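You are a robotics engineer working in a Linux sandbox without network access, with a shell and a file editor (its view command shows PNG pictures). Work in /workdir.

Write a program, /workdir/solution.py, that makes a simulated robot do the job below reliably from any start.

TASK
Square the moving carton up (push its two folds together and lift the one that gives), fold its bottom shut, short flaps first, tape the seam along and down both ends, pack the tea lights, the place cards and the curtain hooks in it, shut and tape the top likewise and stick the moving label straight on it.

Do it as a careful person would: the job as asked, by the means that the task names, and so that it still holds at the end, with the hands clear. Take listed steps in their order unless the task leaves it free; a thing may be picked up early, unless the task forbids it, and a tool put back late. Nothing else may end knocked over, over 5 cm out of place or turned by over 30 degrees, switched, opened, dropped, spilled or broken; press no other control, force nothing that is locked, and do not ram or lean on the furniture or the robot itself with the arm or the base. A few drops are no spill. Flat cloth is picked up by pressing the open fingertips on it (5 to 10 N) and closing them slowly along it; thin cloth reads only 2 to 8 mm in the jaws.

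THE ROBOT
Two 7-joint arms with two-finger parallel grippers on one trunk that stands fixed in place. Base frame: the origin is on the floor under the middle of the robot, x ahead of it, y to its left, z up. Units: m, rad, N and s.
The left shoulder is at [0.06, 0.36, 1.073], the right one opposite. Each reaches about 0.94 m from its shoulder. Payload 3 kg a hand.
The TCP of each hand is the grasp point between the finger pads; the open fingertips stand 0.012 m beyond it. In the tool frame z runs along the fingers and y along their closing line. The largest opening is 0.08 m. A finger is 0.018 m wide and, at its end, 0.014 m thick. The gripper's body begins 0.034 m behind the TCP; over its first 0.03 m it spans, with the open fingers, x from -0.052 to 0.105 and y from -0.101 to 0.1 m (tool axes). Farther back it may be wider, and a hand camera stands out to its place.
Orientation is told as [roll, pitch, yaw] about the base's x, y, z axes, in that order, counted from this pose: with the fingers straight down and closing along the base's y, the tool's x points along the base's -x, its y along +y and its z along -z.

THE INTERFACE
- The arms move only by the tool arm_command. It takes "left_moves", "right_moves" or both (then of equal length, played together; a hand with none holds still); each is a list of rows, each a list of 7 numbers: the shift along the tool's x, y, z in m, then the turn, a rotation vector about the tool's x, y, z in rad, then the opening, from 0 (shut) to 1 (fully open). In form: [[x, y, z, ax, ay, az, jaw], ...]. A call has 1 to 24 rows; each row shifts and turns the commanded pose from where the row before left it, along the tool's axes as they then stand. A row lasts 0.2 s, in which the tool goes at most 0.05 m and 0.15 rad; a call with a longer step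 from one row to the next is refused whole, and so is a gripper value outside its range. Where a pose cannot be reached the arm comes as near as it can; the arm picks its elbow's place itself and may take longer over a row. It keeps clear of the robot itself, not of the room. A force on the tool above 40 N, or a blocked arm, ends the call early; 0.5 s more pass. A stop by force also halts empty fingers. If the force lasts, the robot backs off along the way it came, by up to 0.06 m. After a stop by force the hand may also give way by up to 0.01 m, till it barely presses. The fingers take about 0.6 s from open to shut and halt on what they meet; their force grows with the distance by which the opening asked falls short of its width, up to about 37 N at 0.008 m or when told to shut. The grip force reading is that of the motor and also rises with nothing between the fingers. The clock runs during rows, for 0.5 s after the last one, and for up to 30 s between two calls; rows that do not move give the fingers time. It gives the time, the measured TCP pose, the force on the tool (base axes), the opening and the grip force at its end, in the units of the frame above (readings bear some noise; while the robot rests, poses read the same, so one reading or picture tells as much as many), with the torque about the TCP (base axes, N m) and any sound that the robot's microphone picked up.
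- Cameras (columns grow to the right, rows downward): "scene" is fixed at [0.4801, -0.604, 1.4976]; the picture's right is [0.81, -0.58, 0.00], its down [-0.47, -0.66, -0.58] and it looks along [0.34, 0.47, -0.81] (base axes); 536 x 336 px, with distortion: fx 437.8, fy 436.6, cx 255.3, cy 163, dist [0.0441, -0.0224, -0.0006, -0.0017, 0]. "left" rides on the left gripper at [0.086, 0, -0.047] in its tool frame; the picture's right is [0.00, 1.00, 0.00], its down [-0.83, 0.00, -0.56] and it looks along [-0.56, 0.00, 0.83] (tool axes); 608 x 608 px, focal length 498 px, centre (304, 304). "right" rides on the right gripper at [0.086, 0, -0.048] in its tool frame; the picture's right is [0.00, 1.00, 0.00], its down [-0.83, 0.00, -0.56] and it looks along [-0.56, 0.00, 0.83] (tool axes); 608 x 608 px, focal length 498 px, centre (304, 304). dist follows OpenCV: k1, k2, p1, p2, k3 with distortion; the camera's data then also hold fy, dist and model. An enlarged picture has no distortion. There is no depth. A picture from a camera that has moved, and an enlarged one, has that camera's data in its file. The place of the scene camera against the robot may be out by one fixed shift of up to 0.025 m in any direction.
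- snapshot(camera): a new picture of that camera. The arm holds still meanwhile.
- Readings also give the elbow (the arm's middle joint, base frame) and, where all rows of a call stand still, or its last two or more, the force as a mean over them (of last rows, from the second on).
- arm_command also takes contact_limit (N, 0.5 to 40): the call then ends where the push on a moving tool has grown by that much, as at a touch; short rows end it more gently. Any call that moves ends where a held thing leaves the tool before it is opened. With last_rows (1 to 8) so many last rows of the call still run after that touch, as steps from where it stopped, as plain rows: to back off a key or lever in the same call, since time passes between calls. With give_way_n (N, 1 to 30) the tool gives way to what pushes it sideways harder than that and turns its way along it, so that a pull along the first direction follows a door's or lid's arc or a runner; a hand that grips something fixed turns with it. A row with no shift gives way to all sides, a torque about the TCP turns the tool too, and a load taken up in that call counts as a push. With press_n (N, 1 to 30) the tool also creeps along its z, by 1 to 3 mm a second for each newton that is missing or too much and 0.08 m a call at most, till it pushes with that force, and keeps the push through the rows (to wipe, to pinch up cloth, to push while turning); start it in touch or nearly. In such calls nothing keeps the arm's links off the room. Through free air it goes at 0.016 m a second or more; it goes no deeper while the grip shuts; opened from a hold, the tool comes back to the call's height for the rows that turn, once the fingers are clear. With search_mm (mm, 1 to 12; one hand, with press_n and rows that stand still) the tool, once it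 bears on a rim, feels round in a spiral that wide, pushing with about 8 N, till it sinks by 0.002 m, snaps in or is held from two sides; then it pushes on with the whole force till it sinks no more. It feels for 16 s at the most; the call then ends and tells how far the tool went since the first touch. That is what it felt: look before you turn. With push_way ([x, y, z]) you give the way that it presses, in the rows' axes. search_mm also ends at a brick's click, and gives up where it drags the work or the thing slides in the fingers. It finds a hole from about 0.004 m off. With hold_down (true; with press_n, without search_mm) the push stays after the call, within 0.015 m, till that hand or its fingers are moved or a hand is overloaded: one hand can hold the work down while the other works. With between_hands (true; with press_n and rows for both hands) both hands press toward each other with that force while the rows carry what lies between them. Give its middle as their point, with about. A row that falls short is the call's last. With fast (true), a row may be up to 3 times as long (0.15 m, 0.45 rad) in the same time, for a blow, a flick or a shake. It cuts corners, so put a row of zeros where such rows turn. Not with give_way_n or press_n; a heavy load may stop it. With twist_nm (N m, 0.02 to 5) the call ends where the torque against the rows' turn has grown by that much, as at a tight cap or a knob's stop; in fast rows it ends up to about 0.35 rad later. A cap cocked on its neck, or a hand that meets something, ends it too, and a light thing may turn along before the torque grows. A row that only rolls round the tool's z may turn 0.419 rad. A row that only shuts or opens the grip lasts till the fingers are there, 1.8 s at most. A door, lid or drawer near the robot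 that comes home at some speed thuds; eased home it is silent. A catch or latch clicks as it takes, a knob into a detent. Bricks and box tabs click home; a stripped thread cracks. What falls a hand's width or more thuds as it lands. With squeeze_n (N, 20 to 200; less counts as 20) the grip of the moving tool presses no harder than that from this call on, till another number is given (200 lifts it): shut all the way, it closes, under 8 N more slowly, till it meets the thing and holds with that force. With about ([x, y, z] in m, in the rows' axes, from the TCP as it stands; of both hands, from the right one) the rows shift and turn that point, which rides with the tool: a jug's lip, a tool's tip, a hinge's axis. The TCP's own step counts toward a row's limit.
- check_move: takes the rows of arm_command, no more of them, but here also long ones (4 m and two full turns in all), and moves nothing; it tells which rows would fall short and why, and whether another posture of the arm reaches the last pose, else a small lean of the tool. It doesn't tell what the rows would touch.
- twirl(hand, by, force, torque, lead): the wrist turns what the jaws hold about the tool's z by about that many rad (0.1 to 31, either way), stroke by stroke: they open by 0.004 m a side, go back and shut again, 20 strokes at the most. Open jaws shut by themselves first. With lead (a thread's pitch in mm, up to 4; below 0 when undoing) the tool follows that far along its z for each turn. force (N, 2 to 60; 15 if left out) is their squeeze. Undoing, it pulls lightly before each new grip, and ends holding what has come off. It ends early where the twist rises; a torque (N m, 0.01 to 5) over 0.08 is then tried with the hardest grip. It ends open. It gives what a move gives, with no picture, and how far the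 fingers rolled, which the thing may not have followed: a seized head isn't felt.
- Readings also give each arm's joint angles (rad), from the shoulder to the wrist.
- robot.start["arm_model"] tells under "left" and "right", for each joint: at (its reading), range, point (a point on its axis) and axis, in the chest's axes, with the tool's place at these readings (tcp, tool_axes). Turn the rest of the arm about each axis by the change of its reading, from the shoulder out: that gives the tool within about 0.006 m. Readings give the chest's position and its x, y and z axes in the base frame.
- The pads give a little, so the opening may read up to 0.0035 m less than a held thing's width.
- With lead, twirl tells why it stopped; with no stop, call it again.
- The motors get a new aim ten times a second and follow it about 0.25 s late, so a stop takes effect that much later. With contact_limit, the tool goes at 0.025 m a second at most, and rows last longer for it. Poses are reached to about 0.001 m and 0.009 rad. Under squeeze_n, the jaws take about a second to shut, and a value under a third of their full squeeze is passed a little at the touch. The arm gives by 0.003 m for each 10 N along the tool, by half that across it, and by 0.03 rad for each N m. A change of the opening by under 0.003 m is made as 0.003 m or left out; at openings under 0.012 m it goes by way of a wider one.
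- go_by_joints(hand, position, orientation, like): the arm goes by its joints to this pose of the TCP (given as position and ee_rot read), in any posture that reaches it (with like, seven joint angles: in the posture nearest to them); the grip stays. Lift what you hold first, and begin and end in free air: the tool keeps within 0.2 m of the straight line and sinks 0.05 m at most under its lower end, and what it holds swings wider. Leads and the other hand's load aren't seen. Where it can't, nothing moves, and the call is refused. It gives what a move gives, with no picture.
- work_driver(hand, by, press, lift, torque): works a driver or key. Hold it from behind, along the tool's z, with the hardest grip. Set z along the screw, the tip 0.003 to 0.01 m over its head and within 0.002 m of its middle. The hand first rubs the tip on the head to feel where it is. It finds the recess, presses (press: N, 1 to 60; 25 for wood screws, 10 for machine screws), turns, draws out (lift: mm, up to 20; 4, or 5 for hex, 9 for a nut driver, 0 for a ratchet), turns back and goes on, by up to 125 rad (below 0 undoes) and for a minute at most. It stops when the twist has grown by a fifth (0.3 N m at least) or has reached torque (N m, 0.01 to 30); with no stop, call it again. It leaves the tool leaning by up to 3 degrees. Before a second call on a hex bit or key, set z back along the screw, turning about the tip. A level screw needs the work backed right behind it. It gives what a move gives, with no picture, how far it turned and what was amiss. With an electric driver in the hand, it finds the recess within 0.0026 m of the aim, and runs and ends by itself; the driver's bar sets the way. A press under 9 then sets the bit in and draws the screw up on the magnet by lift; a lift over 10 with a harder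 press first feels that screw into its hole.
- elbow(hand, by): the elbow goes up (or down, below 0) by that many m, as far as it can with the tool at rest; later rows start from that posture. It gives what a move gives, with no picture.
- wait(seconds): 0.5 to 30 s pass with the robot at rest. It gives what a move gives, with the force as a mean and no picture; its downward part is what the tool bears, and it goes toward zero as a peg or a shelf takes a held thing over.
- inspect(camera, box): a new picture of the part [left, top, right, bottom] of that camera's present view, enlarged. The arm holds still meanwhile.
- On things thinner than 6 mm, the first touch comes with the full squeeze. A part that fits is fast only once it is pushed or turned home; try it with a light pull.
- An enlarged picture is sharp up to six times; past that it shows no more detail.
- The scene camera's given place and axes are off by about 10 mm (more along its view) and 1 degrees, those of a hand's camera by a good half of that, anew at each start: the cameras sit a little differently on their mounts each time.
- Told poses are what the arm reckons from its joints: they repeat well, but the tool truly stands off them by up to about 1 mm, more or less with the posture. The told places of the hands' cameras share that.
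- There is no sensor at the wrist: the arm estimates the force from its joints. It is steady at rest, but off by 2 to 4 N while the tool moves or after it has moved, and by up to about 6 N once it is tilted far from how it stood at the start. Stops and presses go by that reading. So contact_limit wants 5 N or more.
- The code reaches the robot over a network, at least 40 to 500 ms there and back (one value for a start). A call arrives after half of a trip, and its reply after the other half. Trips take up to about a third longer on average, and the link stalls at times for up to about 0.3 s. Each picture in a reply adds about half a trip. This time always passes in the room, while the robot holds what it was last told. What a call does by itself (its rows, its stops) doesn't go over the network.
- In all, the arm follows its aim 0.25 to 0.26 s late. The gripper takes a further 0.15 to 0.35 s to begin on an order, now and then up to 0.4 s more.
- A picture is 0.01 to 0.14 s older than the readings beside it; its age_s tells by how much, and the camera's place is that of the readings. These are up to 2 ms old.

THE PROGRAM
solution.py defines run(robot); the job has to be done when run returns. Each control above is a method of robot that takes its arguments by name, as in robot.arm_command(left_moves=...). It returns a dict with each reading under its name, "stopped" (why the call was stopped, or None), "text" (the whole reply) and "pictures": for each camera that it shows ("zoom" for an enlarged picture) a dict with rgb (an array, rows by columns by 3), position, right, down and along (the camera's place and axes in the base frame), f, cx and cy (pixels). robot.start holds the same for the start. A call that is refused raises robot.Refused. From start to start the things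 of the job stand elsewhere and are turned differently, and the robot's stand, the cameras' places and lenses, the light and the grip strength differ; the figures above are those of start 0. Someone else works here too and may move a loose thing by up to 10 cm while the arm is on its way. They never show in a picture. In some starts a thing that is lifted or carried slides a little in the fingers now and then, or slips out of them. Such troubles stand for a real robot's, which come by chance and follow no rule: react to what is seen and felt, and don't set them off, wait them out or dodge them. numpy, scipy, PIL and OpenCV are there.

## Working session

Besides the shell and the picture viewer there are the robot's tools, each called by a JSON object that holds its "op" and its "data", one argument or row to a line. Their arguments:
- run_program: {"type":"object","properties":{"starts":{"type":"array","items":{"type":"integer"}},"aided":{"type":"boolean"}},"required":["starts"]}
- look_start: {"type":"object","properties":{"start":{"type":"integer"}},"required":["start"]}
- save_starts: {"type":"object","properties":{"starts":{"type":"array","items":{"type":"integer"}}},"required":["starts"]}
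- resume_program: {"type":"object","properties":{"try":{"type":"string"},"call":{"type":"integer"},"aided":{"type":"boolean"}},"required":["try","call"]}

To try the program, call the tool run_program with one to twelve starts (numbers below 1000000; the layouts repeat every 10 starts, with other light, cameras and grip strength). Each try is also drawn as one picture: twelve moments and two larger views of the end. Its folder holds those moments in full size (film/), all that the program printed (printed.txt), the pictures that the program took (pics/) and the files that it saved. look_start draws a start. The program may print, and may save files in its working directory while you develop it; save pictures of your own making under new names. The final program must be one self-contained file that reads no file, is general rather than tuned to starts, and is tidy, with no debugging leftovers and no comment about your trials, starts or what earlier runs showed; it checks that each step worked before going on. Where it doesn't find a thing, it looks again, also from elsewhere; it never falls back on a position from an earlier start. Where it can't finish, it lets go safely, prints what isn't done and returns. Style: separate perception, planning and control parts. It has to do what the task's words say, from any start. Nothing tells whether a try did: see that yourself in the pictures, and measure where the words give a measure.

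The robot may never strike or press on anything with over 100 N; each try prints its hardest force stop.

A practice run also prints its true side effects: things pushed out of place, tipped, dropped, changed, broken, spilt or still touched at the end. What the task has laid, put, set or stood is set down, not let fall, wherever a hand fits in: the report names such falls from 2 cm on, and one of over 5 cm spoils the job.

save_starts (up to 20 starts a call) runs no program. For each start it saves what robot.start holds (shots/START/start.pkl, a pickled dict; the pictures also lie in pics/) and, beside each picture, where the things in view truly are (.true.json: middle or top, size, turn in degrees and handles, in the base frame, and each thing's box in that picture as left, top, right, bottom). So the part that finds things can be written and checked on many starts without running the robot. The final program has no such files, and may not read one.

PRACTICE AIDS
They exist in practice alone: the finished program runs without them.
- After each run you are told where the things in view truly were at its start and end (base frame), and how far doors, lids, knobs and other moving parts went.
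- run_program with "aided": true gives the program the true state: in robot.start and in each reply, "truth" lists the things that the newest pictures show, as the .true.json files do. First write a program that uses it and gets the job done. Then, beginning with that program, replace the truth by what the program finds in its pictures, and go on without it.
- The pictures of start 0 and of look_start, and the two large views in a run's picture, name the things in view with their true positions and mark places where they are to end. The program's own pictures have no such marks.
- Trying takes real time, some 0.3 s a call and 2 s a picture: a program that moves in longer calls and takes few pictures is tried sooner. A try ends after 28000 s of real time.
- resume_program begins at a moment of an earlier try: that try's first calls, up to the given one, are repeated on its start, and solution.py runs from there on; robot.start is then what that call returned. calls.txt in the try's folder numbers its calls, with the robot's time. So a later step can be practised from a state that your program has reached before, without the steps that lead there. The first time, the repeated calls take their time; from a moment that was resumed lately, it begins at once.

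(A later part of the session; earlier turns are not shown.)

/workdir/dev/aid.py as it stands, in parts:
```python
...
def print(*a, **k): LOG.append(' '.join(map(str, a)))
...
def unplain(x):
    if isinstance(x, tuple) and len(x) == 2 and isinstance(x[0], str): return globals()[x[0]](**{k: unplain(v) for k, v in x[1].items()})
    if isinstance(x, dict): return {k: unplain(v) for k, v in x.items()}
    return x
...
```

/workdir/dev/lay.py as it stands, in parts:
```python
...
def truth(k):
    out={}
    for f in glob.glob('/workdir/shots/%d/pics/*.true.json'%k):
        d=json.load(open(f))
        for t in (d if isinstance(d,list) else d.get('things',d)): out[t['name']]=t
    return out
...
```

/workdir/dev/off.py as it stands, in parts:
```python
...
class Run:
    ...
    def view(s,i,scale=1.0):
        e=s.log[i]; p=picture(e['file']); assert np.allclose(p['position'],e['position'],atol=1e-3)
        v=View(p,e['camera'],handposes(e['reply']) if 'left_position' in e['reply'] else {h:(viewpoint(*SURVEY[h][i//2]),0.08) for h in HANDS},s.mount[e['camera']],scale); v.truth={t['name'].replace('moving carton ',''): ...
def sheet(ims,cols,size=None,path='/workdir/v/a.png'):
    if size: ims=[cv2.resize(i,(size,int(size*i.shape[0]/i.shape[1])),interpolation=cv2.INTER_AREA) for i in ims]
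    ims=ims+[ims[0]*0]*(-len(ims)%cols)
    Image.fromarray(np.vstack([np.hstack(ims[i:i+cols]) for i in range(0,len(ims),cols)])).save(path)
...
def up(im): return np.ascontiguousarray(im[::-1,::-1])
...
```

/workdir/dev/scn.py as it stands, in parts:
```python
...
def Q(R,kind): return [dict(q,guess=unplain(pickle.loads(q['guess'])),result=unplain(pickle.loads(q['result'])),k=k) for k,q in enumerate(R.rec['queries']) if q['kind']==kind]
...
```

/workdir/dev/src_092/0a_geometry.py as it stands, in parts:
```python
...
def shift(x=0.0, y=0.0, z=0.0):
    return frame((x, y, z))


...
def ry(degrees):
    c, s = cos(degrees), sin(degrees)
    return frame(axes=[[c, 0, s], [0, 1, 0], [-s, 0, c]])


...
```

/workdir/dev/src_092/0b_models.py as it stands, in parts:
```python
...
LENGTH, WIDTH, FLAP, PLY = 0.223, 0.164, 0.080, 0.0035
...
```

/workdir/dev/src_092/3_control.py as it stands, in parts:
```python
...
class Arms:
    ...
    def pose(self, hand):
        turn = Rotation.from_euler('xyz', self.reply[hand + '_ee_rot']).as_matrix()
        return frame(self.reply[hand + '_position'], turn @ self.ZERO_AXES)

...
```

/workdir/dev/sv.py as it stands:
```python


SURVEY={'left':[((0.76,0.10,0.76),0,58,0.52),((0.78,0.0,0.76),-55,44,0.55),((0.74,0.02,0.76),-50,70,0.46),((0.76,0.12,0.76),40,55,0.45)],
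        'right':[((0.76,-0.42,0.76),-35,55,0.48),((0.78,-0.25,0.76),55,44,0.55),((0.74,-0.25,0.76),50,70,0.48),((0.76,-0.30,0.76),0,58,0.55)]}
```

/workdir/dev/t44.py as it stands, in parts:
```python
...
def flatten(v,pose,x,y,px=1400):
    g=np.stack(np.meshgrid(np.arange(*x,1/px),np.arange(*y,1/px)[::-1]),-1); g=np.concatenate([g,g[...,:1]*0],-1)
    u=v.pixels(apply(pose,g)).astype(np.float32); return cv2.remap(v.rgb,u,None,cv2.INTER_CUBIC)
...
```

```bash
cd /workdir && export OMP_NUM_THREADS=1 OPENBLAS_NUM_THREADS=1 && cat dev/t44.py dev/gunlog.py dev/off.py && python3 - <<'E'
import pickle,numpy as np,glob
for d in sorted(glob.glob('runs/092_*')):
    r=pickle.load(open(d+'/rec.pkl','rb'))
    q=[q for q in r['queries'] if q['kind']=='held']
    print(d[-2:],[ (np.round(r['log'][x['views'][0]]['reply']['right_force'],1).tolist(), np.round(r['log'][x['views'][0]]['reply']['right_torque'],2).tolist(), round(r['log'][x['views'][0]]['reply']['right_grasp_force'])) for x in q[:2]])
E
```

```text
exec(open('dev/scn.py').read())
def flatten(v,pose,x,y,px=1400):
    g=np.stack(np.meshgrid(np.arange(*x,1/px),np.arange(*y,1/px)[::-1]),-1); g=np.concatenate([g,g[...,:1]*0],-1)
    u=v.pixels(apply(pose,g)).astype(np.float32); return cv2.remap(v.rgb,u,None,cv2.INTER_CUBIC)
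if 't44' in sys.argv[0]:
  ims=[]
  for s in sys.argv[2:]:
    R=Run('%s_start%s'%(sys.argv[1],s)); row=[]
    for q in Q(R,'find'):
        if q['name']=='tape':
            v=R.view(q['views'][0]); im=flatten(v,q['guess'],(-0.13,0.13),(-0.06,0.06),1250); cv2.putText(im,s+' '+R.log[q['views'][0]]['tag'][9:],(5,20),0,0.6,(0,255,255),2); row.append(im)
    ims+=row+[row[0]*0]*(len(row)%2)
  sheet(ims,4)
def gun_line(self):
    REC.snapshot(camera='scene'); face = self.carton.face; G = inv(face) @ self.arms.pose('right') @ inv(self.gun_grip)
    line = '     roller est (%.0f %.0f %.0f) slant %.1f gap %.4f' % (*(place(G) * 1000), np.degrees(np.arctan2(-G[2, 1], G[0, 1])), self.arms.gap('right'))
    if REC.fresh.get('red tape gun') == REC.calls:
        t = REC.truth['red tape gun']; h, c = apply(inv(face), t['handles'][0]), apply(inv(face), t['centre'])
        def mk(p): return gun_at(np.eye(4), p[0], p[1], p[2] * 100)
        p = least_squares(lambda p: np.r_[(apply(mk(p), (-0.034, -0.2366, 0)) - h)[[0, 2]], (apply(mk(p), (-0.0512, -0.1431, 0)) - c)[[0, 2]]], [0, 0, 0.6]).x
        line += ' true (%.0f %.0f) slant %.1f' % (p[0] * 1000, p[1] * 1000, p[2] * 100)
    t = REC.truth['moving carton']; print(line, 'c', np.round(t['centre'][:2], 3), t['yaw'], ' ' * 36)
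def wrapped(f):
    def roll(self, *a, **k):
        r = f(self, *a, **k); n = len(LOG); gun_line(self); LOG[n:] = [LOG[-1][:-37] + ' F%s %s' % (np.round(self.arms.force('right')).astype(int), r.replace('heard: ', ''))]; return r
    return roll
Job.press_gun, Job.draw_gun = wrapped(Job.press_gun), wrapped(Job.draw_gun)
import pickle,glob,json,os,sys,time
from PIL import Image
for f in sorted(glob.glob('/workdir/dev/src/[012]*.py')): exec(open(f).read())
if 'SURVEY' not in globals(): exec(open('/workdir/dev/sv.py').read())
np.set_printoptions(precision=3,suppress=True,linewidth=170)
def picture(path):
    d=json.load(open(path[:-4]+'.json')); d={k:(np.array(v) if isinstance(v,list) else v) for k,v in d.items()}
    d['rgb']=np.array(Image.open(path).convert('RGB')); return d
def handposes(reply):
    return {h:(frame(reply[h+'_position'],Rotation.from_euler('xyz',reply[h+'_ee_rot']).as_matrix()@np.diag([-1.,1,-1])),reply[h+'_finger_gap']) for h in HANDS}
class Run:
    def __init__(s,name):
        s.dir=sorted(glob.glob('/workdir/runs/%s*'%name))[-1]; s.rec=pickle.load(open(glob.glob(s.dir+'/**/rec.pkl',recursive=True)[0],'rb')); s.log=s.rec['log']
        s.files={}
        for f in glob.glob(s.dir+'/pics/*.png'): s.files[int(os.path.basename(f)[:3])]=f
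        fs=[f for k,f in sorted(s.files.items()) if k>0]
        for e in s.log[::-1]:
            while not (e['camera'] in os.path.basename(fs[-1]) and np.allclose(json.load(open(fs[-1][:-4]+'.json'))['position'],e['position'],atol=3e-4)): fs.pop()
            e['file']=fs.pop()
        s.mount=s.rec.get('mount') or {h:np.eye(4) for h in HANDS}
    def view(s,i,scale=1.0):
        e=s.log[i]; p=picture(e['file']); assert np.allclose(p['position'],e['position'],atol=1e-3)
        v=View(p,e['camera'],handposes(e['reply']) if 'left_position' in e['reply'] else {h:(viewpoint(*SURVEY[h][i//2]),0.08) for h in HANDS},s.mount[e['camera']],scale); v.truth={t['name'].replace('moving carton ',''):t for t in e['truth'] or []}; return v
def sheet(ims,cols,size=None,path='/workdir/v/a.png'):
    if size: ims=[cv2.resize(i,(size,int(size*i.shape[0]/i.shape[1])),interpolation=cv2.INTER_AREA) for i in ims]
    ims=ims+[ims[0]*0]*(-len(ims)%cols)
    Image.fromarray(np.vstack([np.hstack(ims[i:i+cols]) for i in range(0,len(ims),cols)])).save(path)
def dots(v,pts,col=(0,255,0),im=None,r=0):
    im=v.rgb.copy() if im is None else im
    for u in v.pixels(np.array(pts)):
        if 0<=u[0]<607 and 0<=u[1]<607: cv2.circle(im,(int(round(u[0])),int(round(u[1]))),r,col,-1)
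    return im
def up(im): return np.ascontiguousarray(im[::-1,::-1])
def boxline(b,n=30):
    c=b.corners(); return np.vstack([np.linspace(c[i],c[j],n) for i in range(8) for j in range(i) if bin(i^j).count('1')==1])
def tbox(t): return Box(frame(t['centre'])@rz(t['yaw']),t['size'])
50 [([-1.4, -1.7, -1.1], [-0.32, 0.11, 0.08], 27), ([0.0, -1.7, -0.9], [-0.29, 0.05, 0.04], 27)]
53 [([1.1, -1.8, -4.2], [0.14, -0.45, 0.45], 26), ([2.2, -1.0, -4.3], [0.13, -0.34, 0.58], 26)]
81 [([-1.2, -0.9, -5.1], [0.08, 0.3, -0.14], 42), ([-0.9, -1.0, -4.9], [-0.05, 0.45, -0.01], 42)]
82 [([-0.7, 0.2, -3.6], [-0.02, 0.0, -0.43], 35), ([-2.1, 0.7, -4.1], [0.0, -0.1, -0.45], 35)]
84 [([-0.8, -0.8, -4.6], [-0.34, 0.08, -0.66], 42)]
85 [([-2.2, 2.8, -1.8], [0.01, -0.06, -0.12], 41), ([-2.6, 2.9, -1.4], [-0.14, 0.01, -0.23], 41)]
86 [([2.2, 1.6, -1.3], [-0.42, 0.17, 0.17], 30), ([0.7, 3.2, -1.7], [-0.44, 0.22, -0.06], 30)]
87 [([-3.6, -0.9, -2.5], [0.12, 0.28, 0.03], 32), ([-2.5, -0.7, 0.6], [-0.23, 0.24, 0.08], 32)]
```

```bash
cd /workdir && for s in 50 53 81 82 84 85 86 87; do echo "--- $s"; grep -E "draw_gun|press_gun|finish_tape:1792|Could|^== (8|19) " runs/092_start$s/log.txt | awk '{ if ($0 ~ /^==/ || $0 ~ /^Could/) {printf "\n%s: ", substr($0,1,5)} else { t=($0 ~ /press_gun/)?"P":($0 ~ /draw_gun/)?"d":"X"; s=""; if ($0 ~ /rip/) s=s "r"; if ($0 ~ /snap/) s=s "S"; if (s=="") s="-"; printf "%s%s ", t, s } } END {print ""}'; done
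```

```text
--- 50

== 8 : d- dr dr dr Pr P- PS P- P- P- d- P- dr d- XrS 
Could: d- dr dr dr Pr P- P- PS P- P- d- P- dr d- XrS 
Could: d- dr dr dr Pr Pr P- PS P- P- d- P- dr d- XrS 
Could: d- dr dr dr Pr P- P- PS P- P- d- P- dr d- XrS 
Could: d- dr dr dr Pr P- P- PS P- P- d- P- dr dr XrS 
Could: d- dr dr dr Pr P- P- PS P- P- d- P- d- dr XrS 
Could: 
--- 53

== 8 : dr dr dr dr Pr Pr Pr Pr Pr P- d- Pr dr dr XS 
== 19: dr dr dr dr Pr Pr Pr Pr P- P- d- Pr dr drS XS 
Could: drS drS dr dr Pr Pr Pr P- P- PS d- P- dr drS XS 
Could: dr dr dr dr Pr Pr Pr Pr Pr P- d- Pr dr drS XS 
Could: drS drS dr dr Pr Pr Pr Pr Pr Pr d- Pr dr drS XS 
Could: drS dr dr dr Pr Pr Pr Pr Pr P- d- Pr dr drS XS 
Could: d- d- d- d- P- Pr Pr Pr P- P- d- PrS dr drS XS 
Could: 
--- 81

== 8 : d- dr dr dr Pr Pr Pr Pr P- P- d- P- drS dr XS 
Could: dr dr dr dr Pr Pr Pr Pr Pr Pr d- Pr dr dr XS 
== 19: dr dr dr dr Pr Pr Pr Pr P- P- d- PrS dr dr XS 
Could: dr dr dr dr Pr Pr Pr Pr Pr P- d- Pr dr drS XS 
Could: dr dr dr dr Pr Pr Pr Pr Pr P- d- P- dr drS XS 
Could: drS dr dr dr Pr Pr Pr P- PrS P- d- Pr dr drS XS 
Could: dr dr dr dr Pr Pr Pr Pr Pr P- d- Pr dr drS XS 
Could: dr drS dr dr Pr Pr Pr Pr Pr P- d- Pr dr drS XS 
Could: 
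--- 82

== 8 : d- dr dr dr Pr Pr P- P- PS P- d- Pr d- dr XS 
Could: 
Could: d- dr dr dr Pr P- Pr Pr P- PrS d- Pr dr dr XS 
Could: d- dr dr dr Pr P- P- PS P- P- d- Pr d- d- XS 
Could: 
Could: 
Could: 
--- 84

== 8 : d- dr dr dr Pr Pr Pr Pr Pr P- d- Pr dr dr XS 
Could: 
Could: 
Could: 
Could: 
Could: 
Could: 
--- 85

== 8 : d- dr dr dr P- P- P- PS P- P- d- P- dr dr XrS 
Could: d- dr dr dr P- P- P- PS P- P- d- P- dr d- XrS 
Could: d- dr dr dr Pr P- PrS P- P- PS d- P- dr d- XrS 
Could: d- d- 
Could: 
Could: 
Could: 
--- 86

== 8 : d- dr dr dr P- Pr P- P- PS P- d- P- dr d- XrS 
Could: dr dr dr dr Pr P- PrS P- PS P- d- P- dr d- XrS 
Could: d- dr dr dr Pr Pr P- P- PS P- d- P- dr d- XrS 
Could: d- dr dr dr Pr Pr Pr P- PS P- d- P- dr d- XrS 
Could: d- dr dr dr Pr P- P- PS P- P- d- P- dr d- XrS 
Could: dr dr dr dr Pr Pr P- PS P- P- d- P- dr d- XrS 
Could: 
--- 87

== 8 : d- dr dr dr Pr P- P- PS P- P- d- Pr d- d- XS 
Could: dr dr dr dr Pr Pr P- P- PS P- d- P- dr dr XrS 
Could: d- dr dr dr Pr P- P- PS P- P- d- P- dr dr XrS 
Could: d- dr dr dr Pr P- P- PS P- P- d- P- dr d- Xr 
Could: d- dr dr dr Pr P- P- PS P- P- d- P- dr d- Xr 
Could: 
Could: 
```

```bash
cd /workdir && for s in 53 81; do echo "--- $s"; awk '/^== 19 /,/^== 20 /' runs/092_start$s/log.txt | head -36 | sed 's/r LIM4 q.*\] //' | cut -c1-130; done; echo; awk '/^== 8 /,/^== 9 /' runs/092_start53/log.txt | sed 's/r LIM4 q.*\] //' | cut -c1-130
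```

```text
--- 53
== 19 tape the top (call 340, 932 s)
  tape gun p85 r0.12 s0.82 moved (0 0 0.4) err (-2 -1 -0.3)
   #346 take:1538  gap 0.0221 
  held gun p86 s0.77 [ 0.  -0.4 -2.8] -0.5 true [-0.  -0.4 -3.2] -0.5
  carton p87 s0.72 (0.666 -0.223 0.793|-5) moved (0 -1 0.1) c90 [86 86 55 49] err (1 -0 0.2) c-0 [-1, -1, 4, 0] tilt 90
   #357 start_tape:1771  l F[ 1  0 11] e[ 0 -1  7] 
   #358 start_tape:1773  l F[ 1 -1 10] e[ 0 -1  7] 
   #359 draw_gun:1762  l F[-2  1 12] e[ 0 -1  7] r F[ 7 -1 -4] e[2 0 1] rip
   #360 draw_gun:1762  l F[-2  1 12] e[ 0 -1  7] r F[ 6 -2 -5] e[1 1 1] rip
   #361 draw_gun:1762  l F[-2  1 12] e[ 0 -1  7] rip
   #362 draw_gun:1762  l F[-1  1 11] e[ 0 -1  7] rip
   #363 press_gun:1757  l F[-1  1 11] e[ 0 -1  7] rip
  carton p88 s0.66 (0.665 -0.221 0.793|-6) moved (-2 2 -1.0) c92 [90 90 90 90] err (-0 2 -0.8) c+1 [0, 0, 0, 0] tilt 90
   #368 finish_tape:1784  l F[-5  3 13] e[0 0 7] 
   #369 press_gun:1757  l F[-5  2 12] e[0 0 7] rip
   #371 press_gun:1757  l F[-4  2 12] e[0 0 7] rip
   #373 press_gun:1757  l F[-5  2 13] e[0 0 7] rip
   #374 press_gun:1757  l F[-4  2 13] e[0 0 7] 
   #375 press_gun:1757  l F[-4  2 13] e[0 0 7] 
   #376 draw_gun:1762  l F[-4  2 13] e[0 0 7] 
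   #377 press_gun:1757  l F[-2  1 12] e[1 0 7] rip
   #378 draw_gun:1762  l F[-1  1 12] e[1 0 7] rip
   #379 draw_gun:1762  l F[-1  1 12] e[1 0 7] rip snap
   #380 finish_tape:1792  l F[-1  1 12] e[1 0 7] snap
   !! #383 the strip did not stick all the way ['tape:1814'] [ 0.4  0.6  0.2  1.5  0.2  0.8 -1.3] [-0.5  0.1  0.   2.3  1.3  1.7 -
Could not tape the top: the strip did not stick all the way
  carton p89,90 s0.50 (0.667 -0.223 0.793|-5) moved (3 -2 1.0) c90 [90 90 90 90] err (1 1 0.2) c+0 [0, '', 0, 0] tilt 90
  tape gun p91 r0.12 s0.81 moved (1 -0 0.1) err (-1 -0 -0.2)
   #402 take:1538  gap 0.0221 
  held gun p92 s0.76 [-0.  -0.7 -1.3] -0.0 true [ 0.  -0.3 -1.3] 0.1
  carton p93 s0.35 NOTSEEN err (1 1 0.2) c+0 [0, 0, 0, 0] tilt 90
  carton p94 s0.50 (0.665 -0.222 0.793|-5) moved (-2 1 -0.5) c91 [90 90 90 90] err (-1 2 -0.3) c+1 [0, 0, 0, 0] tilt 90
   #415 start_tape:1771  l F[ 0 -1 10] e[0 0 7] 
   #416 start_tape:1773  l F[ 0 -1 10] e[0 0 7] 
   #417 draw_gun:1762  l F[-1 -1 10] e[0 0 7] r F[ 8 -1 -4] e[ 1 -1  1] rip snap
   #418 draw_gun:1762  l F[-1 -1 10] e[0 0 7] r F[ 7 -2 -5] e[ 2 -1  1] rip snap
--- 81
== 19 tape the top (call 404, 1084 s)
  tape gun p93 r0.12 s0.73 moved (-0 -0 -0.2) err (-2 -1 -0.2)
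   #410 take:1538  gap 0.0220 
  held gun p94 s0.73 [ 0.   0.9 -0.5] -0.3 true [-0.   0.9 -2.2] -0.5
  carton p95 s0.66 (0.661 -0.226 0.793|-5) moved (-0 -0 0.1) c90 [86 86 54 49] err (1 -1 0.3) c-0 [-1, -1, 3, 0] tilt 90
   #421 start_tape:1771  l F[ 0 -1 12] e[ 0 -1  7] 
   #422 start_tape:1773  l F[ 0 -1 12] e[ 0 -1  7] 
   #423 draw_gun:1762  l F[ 0 -1 12] e[ 0 -1  7] r F[ 5 -1 -4] e[ 2 -1  1] rip
   #424 draw_gun:1762  l F[-2  1 12] e[ 0 -1  6] r F[ 5 -1 -6] e[ 2 -2  1] rip
   #425 draw_gun:1762  l F[-2  1 12] e[ 0 -1  6] rip
   #426 draw_gun:1762  l F[-2  0 12] e[ 0 -1  6] rip
   #427 press_gun:1757  l F[-2  0 11] e[ 0 -1  6] rip
  carton p96 s0.55 (0.662 -0.224 0.793|-5) moved (1 2 -0.6) c89 [90 90 90 90] err (3 1 -0.3) c-1 [0, 0, 0, 0] tilt 90
   #432 finish_tape:1784  l F[-4  0 12] e[0 0 7] 
   #433 press_gun:1757  l F[-5  0 12] e[0 0 7] rip
   #435 press_gun:1757  l F[-5  0 12] e[0 0 7] rip
   #437 press_gun:1757  l F[-4  0 12] e[0 0 7] rip
   #438 press_gun:1757  l F[-4  0 12] e[0 0 7] 
   #439 press_gun:1757  l F[-4  0 13] e[0 0 7] 
   #440 draw_gun:1762  l F[-4  0 12] e[0 0 7] 
   #441 press_gun:1757  l F[-3 -1 12] e[0 0 7] r F[-6  1 -5] e[0 0 0] rip snap
   #442 draw_gun:1762  l F[ 0 -3 10] e[2 0 7] r F[-8  0 -5] e[-1  0  1] rip
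   #443 draw_gun:1762  l F[ 0 -3 10] e[2 0 7] r F[-9  1 -4] e[-1 -1  1] rip
   #444 finish_tape:1792  l F[-1 -3 11] e[2 0 7] snap
   !! #447 the strip did not stick all the way ['tape:1814'] [ 0.5  0.6  0.1  1.6  0.3  0.8 -1.3] [-0.5  0.1 -0.   2.3  1.3  1.7 -
Could not tape the top: the strip did not stick all the way
  carton p97,98 s0.51 (0.664 -0.226 0.793|-5) moved (2 -2 0.6) c91 [90 90 90 90] err (1 -1 -0.7) c+1 [0, '', 0, 0] tilt 90
  tape gun p99 r0.12 s0.72 moved (-1 -1 -0.1) err (-2 -1 -0.3)
   #466 take:1538  gap 0.0220 
  held gun p100 s0.74 [ 0.   0.3 -0.3] -0.2 true [ 0.   0.6 -3.2] -0.7
  carton p101 s0.48 (0.662 -0.224 0.793|-5) moved (-2 2 -0.7) c91 [90 90 90 90] err (-1 1 -1.4) c+1 [0, 0, 0, 0] tilt 90
   #477 start_tape:1771  l F[-3  2 12] e[ 0 -1  6] 
   #478 start_tape:1773  l F[-2  1 12] e[ 0 -1  6] 
   #479 draw_gun:1762  l F[-3  2 13] e[ 0 -1  6] r F[ 5 -2 -5] e[ 3 -1  1] rip
   #480 draw_gun:1762  l F[-3  2 13] e[ 0 -1  6] r F[ 6 -2 -5] e[ 2 -1  1] rip
   #481 draw_gun:1762  l F[-3  1 13] e[ 0 -1  6] r F[ 5 -1 -4] e[ 2 -1  2] rip

== 8 tape the bottom (call 133, 375 s)
  tape gun p37 r0.12 s0.83 moved (0 0 0.3) err (-1 1 -0.1)
   #139 take:1538  gap 0.0221 
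  held gun p38 s0.78 [-0.   0.1 -0.9] -0.2 true [ 0.   0.2 -2.4] -0.5
  carton p39 s0.63 (0.659 -0.225 0.871|-5) moved (0 -2 -0.2) c90 [86 86 46 51] err (1 -2 -0.2) c+0 [-1, -1, -4, 0] tilt 90
   #150 start_tape:1771  l F[-1 -2 12] e[ 0 -1  8] 
   #151 start_tape:1773  l F[-1 -2 11] e[ 0 -1  7] 
   #152 draw_gun:1762  l F[-2 -1 12] e[ 0 -1  7] r F[ 6 -2 -6] e[1 0 0] rip
   #153 draw_gun:1762  l F[-2 -1 12] e[-1 -1  7] r F[ 7 -2 -4] e[ 1 -1  0] rip
   #154 draw_gun:1762  l F[-3 -1 12] e[-1 -1  7] r F[ 6 -3 -5] e[ 1 -1  0] rip
   #155 draw_gun:1762  l F[ 0 -2 11] e[ 0 -1  7] rip
   #156 press_gun:1757  l F[-1 -2 12] e[ 0 -1  7] rip
   #157 start_tape:1777  r F[ 4 -2  5] e[0 0 0] 
  carton p40 s0.60 (0.660 -0.224 0.871|-5) moved (1 1 -0.2) c89 [90 90 90 90] err (3 1 -0.4) c-1 [0, 0, 0, 0] tilt 90
   #161 finish_tape:1784  l F[-4  1 13] e[ 0 -1  8] 
   #162 press_gun:1757  l F[-3  0 13] e[ 0 -1  8] rip
   #164 press_gun:1757  l F[-3  0 13] e[ 0 -1  8] rip
   #166 press_gun:1757  l F[-3  0 13] e[ 0 -1  8] rip
   #167 press_gun:1757  l F[-3  0 13] e[ 0 -1  8] rip
   #168 press_gun:1757  l F[-3  0 14] e[ 0 -1  8] 
   #169 draw_gun:1762  l F[-3  0 13] e[ 0 -1  8] 
   #170 press_gun:1757  l F[-1  0 12] e[ 1 -1  8] rip
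   #171 draw_gun:1762  l F[ 0 -1 12] e[ 1 -1  8] rip
   #172 draw_gun:1762  l F[ 0 -1 12] e[ 1 -1  8] rip
   #173 finish_tape:1792  l F[ 0 -1 12] e[ 1 -1  8] snap
  carton p41 s0.55 (0.658 -0.224 0.871|-6) moved (-1 0 -0.5) c91 [90 90 90 90] err (1 1 -0.8) c+1 [0, 0, 0, 0] tilt 90
  tape p42 r0.01 s0.72 moved (-0 -1 1.2) 
== 9 lay the tape gun aside (call 180, 487 s)
```

```bash
cd /workdir && export OMP_NUM_THREADS=1 OPENBLAS_NUM_THREADS=1 && cat > dev/t45.py <<'E'
exec(open('dev/t44.py').read())
# t45 RUN start:view ... : top and near wall rectified
ims=[]
for a in sys.argv[2:]:
    s,i=a.split(':'); R=Run('%s_start%s'%(sys.argv[1],s)); i=int(i)
    q=[q for q in Q(R,'carton') if i in q['views']][0]; C=unplain(q['found']) if q['found'] else q['guess']
    v=R.view(i); a1=flatten(v,C.top,(-0.13,0.13),(-0.06,0.06),1500)
    wall=C.pose@shift(-LENGTH/2-PLY/2)@ry(-90)
    a2=flatten(v,wall,(-0.06,0.06),(-0.06,0.06),1500); im=np.hstack([a2,a1]); cv2.putText(im,a,(5,20),0,0.6,(0,255,255),2); ims.append(im)
sheet(ims,2)
E
grep -A1 "^Could" runs/092_start53/log.txt | grep carton | cut -c1-20 | tr '\n' ' '; grep -A1 "^Could" runs/092_start81/log.txt | grep carton | cut -c1-20| tr '\n' ' '
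```

```text
  carton p89,90 s0.5   carton p96,97 s0.5   carton p103,104 s0   carton p110,111 s0   carton p117,118 s0   carton p97,98 s0.5   carton p117,118 s0   carton p123,124 s0 
```

```bash
cd /workdir && export OMP_NUM_THREADS=1 OPENBLAS_NUM_THREADS=1 && python3 dev/t45.py 092 53:88 53:89 53:95 53:96 81:96 81:97 50:40 50:41 86:40 86:41
```

```text
(no output)
```

View /workdir/v/a.png

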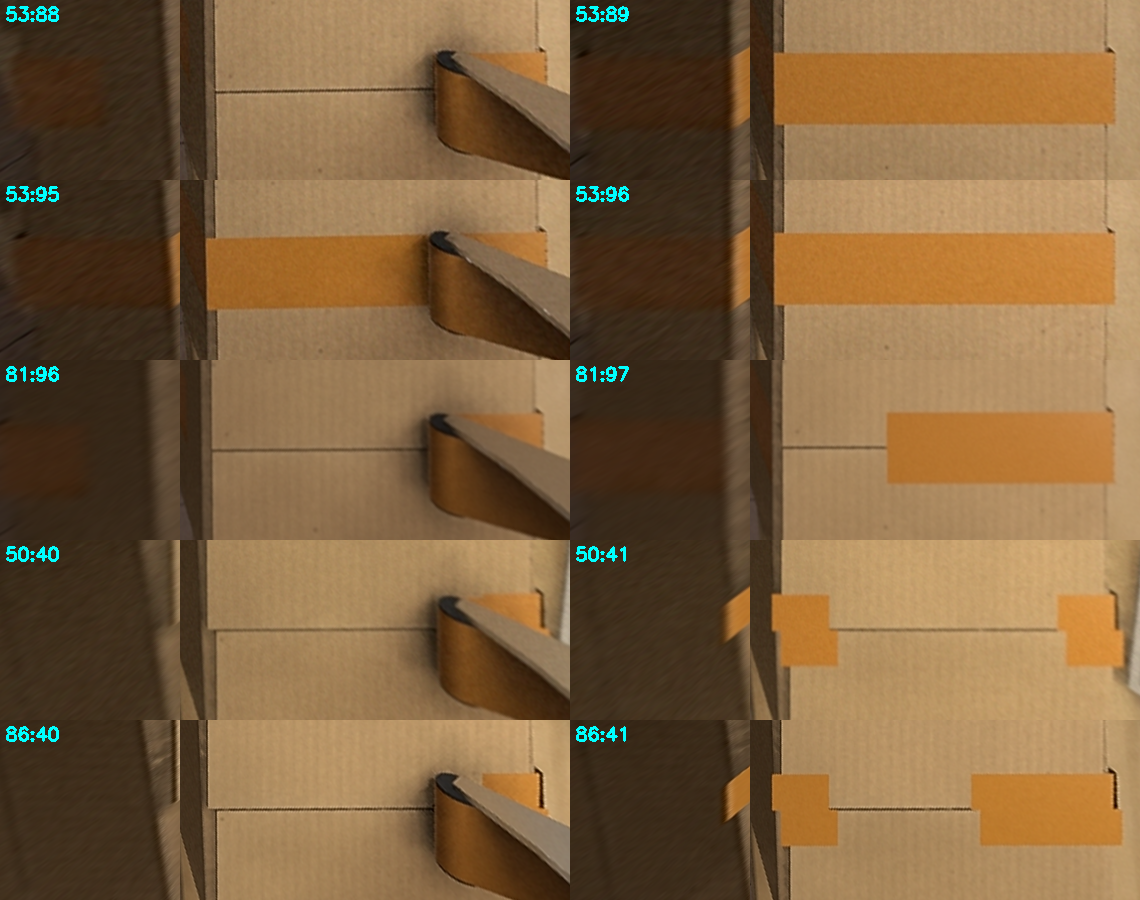

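```bash
cd /workdir && echo "--- 84"; awk '/^== 11 /,0' runs/092_start84/log.txt | cut -c1-210 | head -50; echo "--- 85"; grep -n "" runs/092_start85/log.txt | grep -A28 "stopped in row 3" | head -3 | cut -c1-100; grep -B12 -A22 -m1 "stopped in row 3" runs/092_start85/log.txt | cut -c1-200
```

```text
--- 84
== 11 spread the long flaps (call 209, 612 s)
  curtain hooks p48 r0.12 s0.76 moved (-0 -0 0.2) err (-0 1 0.4)
  place cards p48 r0.12 s0.80 moved (-0 -0 0.0) err (-0 1 0.3)
  tea lights p48 r0.12 s0.72 moved (-0 1 0.6) err (-0 2 -0.1)
  tea lights p49 r0.06 s0.72 moved (2 0 0.3) err (2 2 0.2)
   #217 take:1538  gap 0.0417 
  tea lights p50 r0.04 s0.52 moved (1 1 -0.5) err (2 1 -0.4)
  carton p51,52 s0.69 (0.671 -0.280 0.793|-2) moved (-1 -2 0.3) c90 [ 0 -1  1  2] err (-0 1 0.5) c+0 [0, '', 0, 0] tilt 90
   #229 splay:1854  l F[-2 -5  7] e[ 0 -1  3] 
  carton p53,54 s0.73 (0.670 -0.280 0.793|-2) moved (-1 1 0.0) c91 [ -1  -1 -29 -28] err (-0 1 -0.5) c+0 [0, '', 0, 0] tilt 90
== 12 pack the tea lights (call 235, 673 s)
  curtain hooks p55 r0.12 s0.76 moved (0 0 -0.3) err (0 1 0.1)
  place cards p55 r0.12 s0.80 moved (0 0 -0.0) err (-0 1 0.3)
  tea lights p55 r0.12 s0.71 moved (-0 2 0.1) err (-0 1 0.4)
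  tea lights p56 r0.06 s0.74 moved (-2 0 -0.0) err (-2 1 0.3)
   #243 pick:1899  TOUCH 
   !! #243 something is in the way of the hand ['lower:1335', 'pick:1899', 'pack:1941'] [ 0.5 -0.6 -0.7  2.3 -0.4  1.4 -0. ] [ 1.1  1.2 -1.   1.5  1.4  1.   1.7]
Could not pack the tea lights: something is in the way of the hand
  carton p57,58 s0.75 (0.670 -0.280 0.793|-2) moved (0 -0 0.0) c91 [ -1  -1 -29 -29] err (-0 1 -0.4) c+0 [0, '', 0, 0] tilt 90
  tea lights p59,60 r0.07 s0.42 NOTSEEN err (-167 -197 22.6)
  tea lights p61,62 r0.07 s0.48 NOTSEEN err (-167 -197 22.6)
  tea lights p63,64 r0.07 s0.26 NOTSEEN err (-167 -197 22.6)
  curtain hooks p65 r0.12 s0.77 moved (-0 0 0.2) err (-0 1 0.3)
  place cards p65 r0.12 s0.80 moved (-0 0 -0.1) err (-0 1 0.2)
  tea lights p65 r0.12 s0.74 moved (51 -28 -0.5) err (-0 1 -0.2)
   !! #265 the right hand cannot get at the tea lights ['grasp:1886', 'pick:1889', 'bring_near:1911'] [ 1.3 -0.1 -1.   2.2 -0.   0.9 -0.7] [ 1.  -0.1 -1.2  1.7 -0.   1.5 -1.4]
Could not pack the tea lights: the right hand cannot get at the tea lights
  carton p66,67 s0.75 (0.671 -0.280 0.793|-2) moved (0 -0 -0.0) c90 [ -1  -1 -29 -29] err (0 1 -0.5) c+0 [0, '', 0, 0] tilt 90
  tea lights p68,69 r0.07 s0.37 NOTSEEN err (-166 -197 22.5)
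  tea lights p70,71 r0.07 s0.41 NOTSEEN err (-166 -197 22.5)
  tea lights p72,73 r0.07 s0.31 NOTSEEN err (-166 -197 22.5)
  curtain hooks p74 r0.12 s0.77 moved (0 -0 0.1) err (0 1 0.3)
  place cards p74 r0.12 s0.80 moved (0 -0 0.0) err (0 1 0.3)
  tea lights p74 r0.12 s0.74 moved (0 -0 -0.5) err (0 1 -0.7)
   !! #287 the right hand cannot get at the tea lights ['grasp:1886', 'pick:1889', 'bring_near:1911'] [ 1.2 -0.1 -0.9  2.2 -0.   0.9 -0.7] [ 1.  -0.1 -1.2  1.7 -0.   1.5 -1.4]
Could not pack the tea lights: the right hand cannot get at the tea lights
  carton p75,76 s0.76 (0.670 -0.280 0.793|-2) moved (-0 0 -0.0) c90 [ -1  -1 -29 -29] err (-0 1 -0.5) c+0 [0, '', 0, 0] tilt 90
  tea lights p77,78 r0.07 s0.40 NOTSEEN err (-167 -197 22.5)
  tea lights p79,80 r0.07 s0.38 NOTSEEN err (-167 -197 22.5)
  tea lights p81,82 r0.07 s0.27 NOTSEEN err (-167 -197 22.5)
  curtain hooks p83 r0.12 s0.77 moved (-0 0 0.2) err (-0 1 0.5)
  place cards p83 r0.12 s0.80 moved (-0 0 0.0) err (-0 1 0.3)
  tea lights p83 r0.12 s0.74 moved (-0 0 0.7) err (-0 1 -0.0)
   !! #309 the right hand cannot get at the tea lights ['grasp:1886', 'pick:1889', 'bring_near:1911'] [ 1.3 -0.1 -1.   2.2 -0.   0.9 -0.7] [ 1.  -0.1 -1.2  1.7 -0.1  1.5 -1.4]
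Could not pack the tea lights: the right hand cannot get at the tea lights
  carton p84,85 s0.76 (0.670 -0.280 0.793|-2) moved (0 -0 0.0) c91 [ -1  -1 -29 -29] err (0 1 -0.5) c+0 [0, '', 0, 0] tilt 90
  tea lights p86,87 r0.07 s0.42 NOTSEEN err (-166 -197 22.5)
  tea lights p88,89 r0.07 s0.31 NOTSEEN err (-166 -197 22.5)
  tea lights p90,91 r0.07 s0.26 NOTSEEN err (-166 -197 22.5)
  curtain hooks p92 r0.12 s0.77 moved (-0 0 -0.2) err (-0 1 0.3)
--- 85
136:   !! #328 the arm stopped: stopped in row 3 (right hand): the force on the tool passed its limi
137:   #328 draw_gun:1762  l F[-1  1  2] e[ 0 -1  9] 
138:Could not tape the bottom: the arm stopped: stopped in row 3 (right hand): the force on the tool
   #291 draw_gun:1762  l F[-3  0 13] e[ 0 -1  8] r F[-3  4  9] e[0 0 3] r LIM4 q[-0.2 -0.4 0.1 2.9 1.7 1.4 -0.6] rip
   #292 draw_gun:1762  l F[-2  0 13] e[ 0 -1  8] r F[-3  5 10] e[0 0 4] r LIM4 q[-0.2 -0.3 0.1 2.9 1.7 1.4 -0.7] 
   #293 finish_tape:1792  l F[-3  1 14] e[ 0 -1  8] rip snap
   !! #296 the strip did not stick all the way ['tape:1814'] [ 0.5  0.5  0.1  1.5  0.3  1.  -1.2] [ 0.3 -0.1 -0.8  2.2  1.3  1.7  0.1]
Could not tape the bottom: the strip did not stick all the way
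  carton p55,56 s0.56 (0.657 -0.224 0.871|-5) moved (-0 0 0.3) c92 [90 90 90 90] err (1 1 0.1) c+0 [0, 0, 0, 0] tilt 90
  tape gun p57 r0.12 s0.80 moved (4 -2 0.0) err (-1 -2 -0.4)
   #315 take:1538  gap 0.0220 
  held gun p58 s0.75 [-0.  -1.8 -1.4] -0.0 true [ 0.  -1.2 -3.8] -0.6
  carton p59 s0.59 (0.656 -0.224 0.871|-6) moved (-1 -0 -1.1) c92 [90 90 90 90] err (0 1 -1.0) c+0 [0, 0, 0, 0] tilt 90
   #326 start_tape:1771  l F[ 0  1 13] e[ 0 -1  8] 
   #327 start_tape:1773  l F[-1  1 13] e[ 0 -1  8] 
   !! #328 the arm stopped: stopped in row 3 (right hand): the force on the tool passed its limit at 40 N (the readings are from after the stop); the commanded p ['draw_gun:1762', 'start_tape:1774', '
   #328 draw_gun:1762  l F[-1  1  2] e[ 0 -1  9] 
Could not tape the bottom: the arm stopped: stopped in row 3 (right hand): the force on the tool passed its limit at 40 N (the readings are from after the stop); the commanded pose is now the measured
   !! #329 the left hand fell short by 0.009 m and 0 degrees ['_check_arrival:1326', 'grip:1355', 'recover:1473'] [ 0.9  0.7 -0.1  1.5 -0.4  0.7  1.1] [-0.2  0.8  0.1  1.3  1.3  1.4  1.1]
  carton p60,61 s0.58 (0.652 -0.223 0.871|-5) moved (-4 1 1.1) c92 [90 90 90 90] err (1 1 0.1) c-0 [0, 0, 0, 0] tilt 90
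  tape gun p62 r0.12 s0.16 NOTSEEN 
  tape gun p63 r0.30 s0.38 NOTSEEN 
  tape gun p64 r0.30 s0.32 NOTSEEN 
  tape gun p65 r0.30 s0.38 NOTSEEN 
Could not tape the bottom: the tape gun cannot be seen
   #348 recover:1474  r F[ 0 -1  0] e[ -2   2 -24] 
   #349 recover:1478  r F[ 0 -1  0] e[ -2   2 -23] 
   #350 recover:1478  r F[ 0 -1  0] e[ -2   2 -23] 
  carton p66,67 s0.59 (0.652 -0.223 0.871|-5) moved (-0 0 0.0) c92 [90 90 90 90] err (0 1 0.2) c-0 [0, 0, 0, 0] tilt 90
  tape gun p68 r0.12 s0.13 NOTSEEN 
  tape gun p69 r0.30 s0.37 NOTSEEN 
  tape gun p70 r0.30 s0.31 NOTSEEN 
   !! #361 the robot refused: it found no way there; nothing moved ['_order:1258', 'swing:1363', 'seek:1505'] [ 0.7 -0.   0.   1.7  0.   1.2 -0.3] [-0.8  0.3  0.3  1.6 -0.1  1.3 -1. ]
Could not tape the bottom: the tape gun cannot be seen
```

```bash
cd /workdir && echo "--- 82"; grep -B5 -A14 -m1 "held thing" runs/092_start82/log.txt | cut -c1-200; echo ...; grep -B12 -A14 -m1 "fell short" runs/092_start82/log.txt | cut -c1-200; echo "--- 87";  grep -B8 -A3 -m1 "did not part" runs/092_start87/log.txt | cut -c1-200; tail -8 runs/092_start87/log.txt | cut -c1-200; grep -h "!!" runs/092_start*/log.txt | grep -v "did not stick" | cut -c1-120
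```

```text
--- 82
   !! #184 the strip did not stick all the way ['tape:1814'] [ 0.3  0.6  0.4  1.5  0.1  1.  -1.1] [ 0.3 -0.1 -0.8  2.2  1.2  1.7  0.1]
Could not tape the bottom: the strip did not stick all the way
  carton p43,44 s0.60 (0.673 -0.231 0.871|6) moved (24 14 11.4) c91 [90 90 90 90] err (2 -0 -0.0) c-1 [0, 0, 0, 0] tilt 90
  tape gun p45 r0.12 s0.80 moved (3 1 0.4) err (2 1 0.3)
   #203 take:1538  gap 0.0218 
   !! #205 the arm stopped: stopped in row 8 (right hand): the held thing left the tool; the commanded pose is now the measured one ['tape:1802'] [ 0.4  0.   0.3  1.7  0.   1.3 -0.3] [-0.5  0.7 -0.   
Could not tape the bottom: the arm stopped: stopped in row 8 (right hand): the held thing left the tool; the commanded pose is now the measured one
  carton p46,47 s0.60 (0.673 -0.231 0.871|6) moved (0 -0 -0.0) c91 [90 90 90 90] err (2 -1 -0.0) c-1 [0, 0, 0, 0] tilt 90
  tape gun p48 r0.12 s0.10 NOTSEEN err (193 142 24.3)
   !! #216 the robot refused: it found no way there; nothing moved ['_order:1258', 'swing:1363', 'seek:1505'] [ 0.4  0.   0.3  1.7  0.   1.2 -0.3] [-0.4  0.6 -0.1  1.4  0.   1.2 -0.5]
  tape gun p49 r0.30 s0.79 moved (-158 -102 67.7) err (-72 98 0.7)
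  tape gun p50 r0.12 s0.76 moved (-0 0 0.3) err (3 2 1.0)
   #223 take:1538  gap 0.0218 
   #227 tape:1803  r F[-3  0 -3] e[-7  0  1] 
   #228 check_gun_grip:1738  r F[-2  0 -4] e[-6  0  1] 
  held gun p51 s0.76 [ 0.  -2.8 -0.2] 0.1 true [-0.  -2.5 -2. ] -0.1
  carton p52 s0.61 (0.673 -0.231 0.871|6) moved (0 0 -0.3) c91 [90 90 90 90] err (3 -0 -0.3) c-1 [0, 0, 0, 0] tilt 90
   #233 start_tape:1769  r F[-2  0 -3] e[-6 -1  1] 
   #234 start_tape:1771  l F[0 3 8] e[ 0 -1  8] r F[ 0  0 -3] e[-7  0  1] 
   #235 start_tape:1773  l F[2 2 8] e[ 0 -1  8] 
...
   #307 press_gun:1757  l F[ 0  1 11] e[ 0 -1  8] 
   #308 press_gun:1757  l F[ 1  0 11] e[ 0 -1  8] 
   #309 draw_gun:1762  l F[ 1  0 11] e[ 0 -1  8] 
   #310 press_gun:1757  l F[ 2  0 11] e[1 0 8] rip
   #311 draw_gun:1762  l F[5 1 9] e[3 1 8] 
   #312 draw_gun:1762  l F[5 1 9] e[3 1 8] 
   #313 finish_tape:1792  l F[4 0 8] e[3 1 8] snap
   !! #316 the strip did not stick all the way ['tape:1814'] [ 0.4  0.5  0.3  1.5  0.2  0.9 -0.9] [-0.6  0.2  0.   1.9  1.2  2.   0.1]
Could not tape the bottom: the strip did not stick all the way
  carton p60,61 s0.60 (0.687 -0.220 0.871|13) moved (14 11 6.8) c91 [90 90 90 90] err (2 -0 -0.3) c-1 [0, 0, 0, 0] tilt 90
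  tape gun p62 r0.12 s0.73 moved (3 -0 0.3) err (3 1 0.7)
   #335 take:1538  gap 0.0218 
   !! #339 the right hand fell short by 0.036 m and 11 degrees ['_check_arrival:1326', 'tape:1803'] [ 0.5  0.   0.3  1.7  0.   1.2 -0.3] [-0.1  1.1  0.2  0.5  1.2  1.8  1.3]
Could not tape the bottom: the right hand fell short by 0.036 m and 11 degrees
   #347 let_go:1542  r F[0 1 1] e[ 2 -1  3] 
  carton p63,64 s0.58 (0.686 -0.221 0.871|13) moved (-1 -0 0.2) c92 [90 90 90 90] err (1 -0 -0.1) c-0 [0, 0, 0, 0] tilt 90
  tape gun p65 r0.12 s0.82 moved (1 -0 -0.2) err (1 -1 -0.5)
   #358 take:1538  gap 0.0218 
   !! #362 the right hand fell short by 0.035 m and 11 degrees ['_check_arrival:1326', 'tape:1803'] [ 0.4  0.   0.3  1.7  0.   1.2 -0.3] [-0.1  1.1  0.3  0.4  1.1  1.8  1.3]
Could not tape the bottom: the right hand fell short by 0.035 m and 11 degrees
   #369 set_down:1550  r F[0 0 2] e[-1 -1  3] 
--- 87
   #342 press_gun:1757  l F[ 0  0 12] e[ 0 -1  8] snap
   #343 press_gun:1757  l F[ 0  0 12] e[ 0 -1  8] 
   #344 press_gun:1757  l F[ 0  0 11] e[ 0 -1  8] 
   #345 draw_gun:1762  l F[ 0  0 11] e[ 0 -1  8] 
   #346 press_gun:1757  l F[ 0  0 12] e[ 0 -1  8] 
   #347 draw_gun:1762  l F[ 0  0 11] e[ 0 -1  8] r F[-3  0  8] e[0 1 2] rip
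   #348 draw_gun:1762  l F[ 0  0 11] e[ 0 -1  8] r F[-3  0  7] e[0 1 3] 
   #349 finish_tape:1792  l F[ 0  0 12] e[ 0 -1  8] rip
   !! #349 the tape did not part ['finish_tape:1793', 'tape:1810'] [ 0.4  0.9  0.6  1.3 -0.2  0.8 -0.7] [-0.6 -0.5  0.2  2.7  1.3  1.9  0. ]
Could not tape the bottom: the tape did not part
   #350 recover:1473  l F[ 0 -1 12] e[ 0 -1  8] 
   #355 set_down:1549  snap
   #403 recover:1473  l F[ 0  0 12] e[0 0 8] 
   #408 set_down:1549  snap
   #409 set_down:1550  TOUCH 
  carton p67,68 s0.52 (0.659 -0.252 0.871|6) moved (-1 3 0.8) c90 [90 90 90 90] err (1 -1 0.7) c-1 [0, 0, 0, 0] tilt 90
  tape gun p69 r0.12 s0.73 moved (3 -0 0.1) err (1 -0 0.4)
   #421 take:1538  gap 0.0218 
   !! #423 the arm stopped: stopped in row 4 (right hand): the held thing left the tool; the commanded pose is now the measured one ['tape:1802'] [ 0.2  0.   0.6  1.7  0.   1.3 -0.2] [-0.6  0.9  0.1  
Could not tape the bottom: the arm stopped: stopped in row 4 (right hand): the held thing left the tool; the commanded pose is now the measured one
   !! #205 the arm stopped: stopped in row 8 (right hand): the held thing left the tool; the commanded pose is now the m
   !! #216 the robot refused: it found no way there; nothing moved ['_order:1258', 'swing:1363', 'seek:1505'] [ 0.4  0. 
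   !! #339 the right hand fell short by 0.036 m and 11 degrees ['_check_arrival:1326', 'tape:1803'] [ 0.5  0.   0.3  1.7
   !! #362 the right hand fell short by 0.035 m and 11 degrees ['_check_arrival:1326', 'tape:1803'] [ 0.4  0.   0.3  1.7
   !! #243 something is in the way of the hand ['lower:1335', 'pick:1899', 'pack:1941'] [ 0.5 -0.6 -0.7  2.3 -0.4  1.4 -
   !! #265 the right hand cannot get at the tea lights ['grasp:1886', 'pick:1889', 'bring_near:1911'] [ 1.3 -0.1 -1.   2
   !! #287 the right hand cannot get at the tea lights ['grasp:1886', 'pick:1889', 'bring_near:1911'] [ 1.2 -0.1 -0.9  2
   !! #309 the right hand cannot get at the tea lights ['grasp:1886', 'pick:1889', 'bring_near:1911'] [ 1.3 -0.1 -1.   2
   !! #331 the right hand cannot get at the tea lights ['grasp:1886', 'pick:1889', 'bring_near:1911'] [ 1.3 -0.1 -1.   2
   !! #353 the right hand cannot get at the tea lights ['grasp:1886', 'pick:1889', 'bring_near:1911'] [ 1.3 -0.1 -0.9  2
   !! #328 the arm stopped: stopped in row 3 (right hand): the force on the tool passed its limit at 40 N (the readings 
   !! #329 the left hand fell short by 0.009 m and 0 degrees ['_check_arrival:1326', 'grip:1355', 'recover:1473'] [ 0.9 
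   !! #361 the robot refused: it found no way there; nothing moved ['_order:1258', 'swing:1363', 'seek:1505'] [ 0.7 -0. 
   !! #349 the tape did not part ['finish_tape:1793', 'tape:1810'] [ 0.4  0.9  0.6  1.3 -0.2  0.8 -0.7] [-0.6 -0.5  0.2 
   !! #402 the tape did not part ['finish_tape:1793', 'tape:1810'] [ 0.3  0.9  0.6  1.3 -0.2  0.8 -0.7] [-0.6 -0.5  0.2 
   !! #423 the arm stopped: stopped in row 4 (right hand): the held thing left the tool; the commanded pose is now the m
```

```bash
cd /workdir && export OMP_NUM_THREADS=1 OPENBLAS_NUM_THREADS=1 && sed -n '326,331p' runs/092_start85/calls.txt | cut -c1-400; ls runs/092_start85/film | head -20; python3 - <<'E'
exec(open('dev/scn.py').read())
R=Run('092_start85')
sheet([up(R.view(i).rgb) for i in (58,59,60,61,63,64)],3,420)
for i in range(58,len(R.log)):
    t=R.view(i).truth.get('red tape gun')
    if t: print(i,t['centre'],t['yaw'],t['tilt'])
E
```

```text
326 781.9 s arm_command
327 784.1 s arm_command
328 785.1 s arm_command
329 786.9 s arm_command
330 788.8 s arm_command
331 789.8 s arm_command
00_0s.png
01_42s.png
02_71s.png
03_99s.png
04_127s.png
05_162s.png
06_242s.png
07_322s.png
08_422s.png
09_526s.png
10_685s.png
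11_842s.png
58 [0.839, -0.238, 1.146] -5.0 90
59 [0.839, -0.238, 1.146] -5.0 90
```

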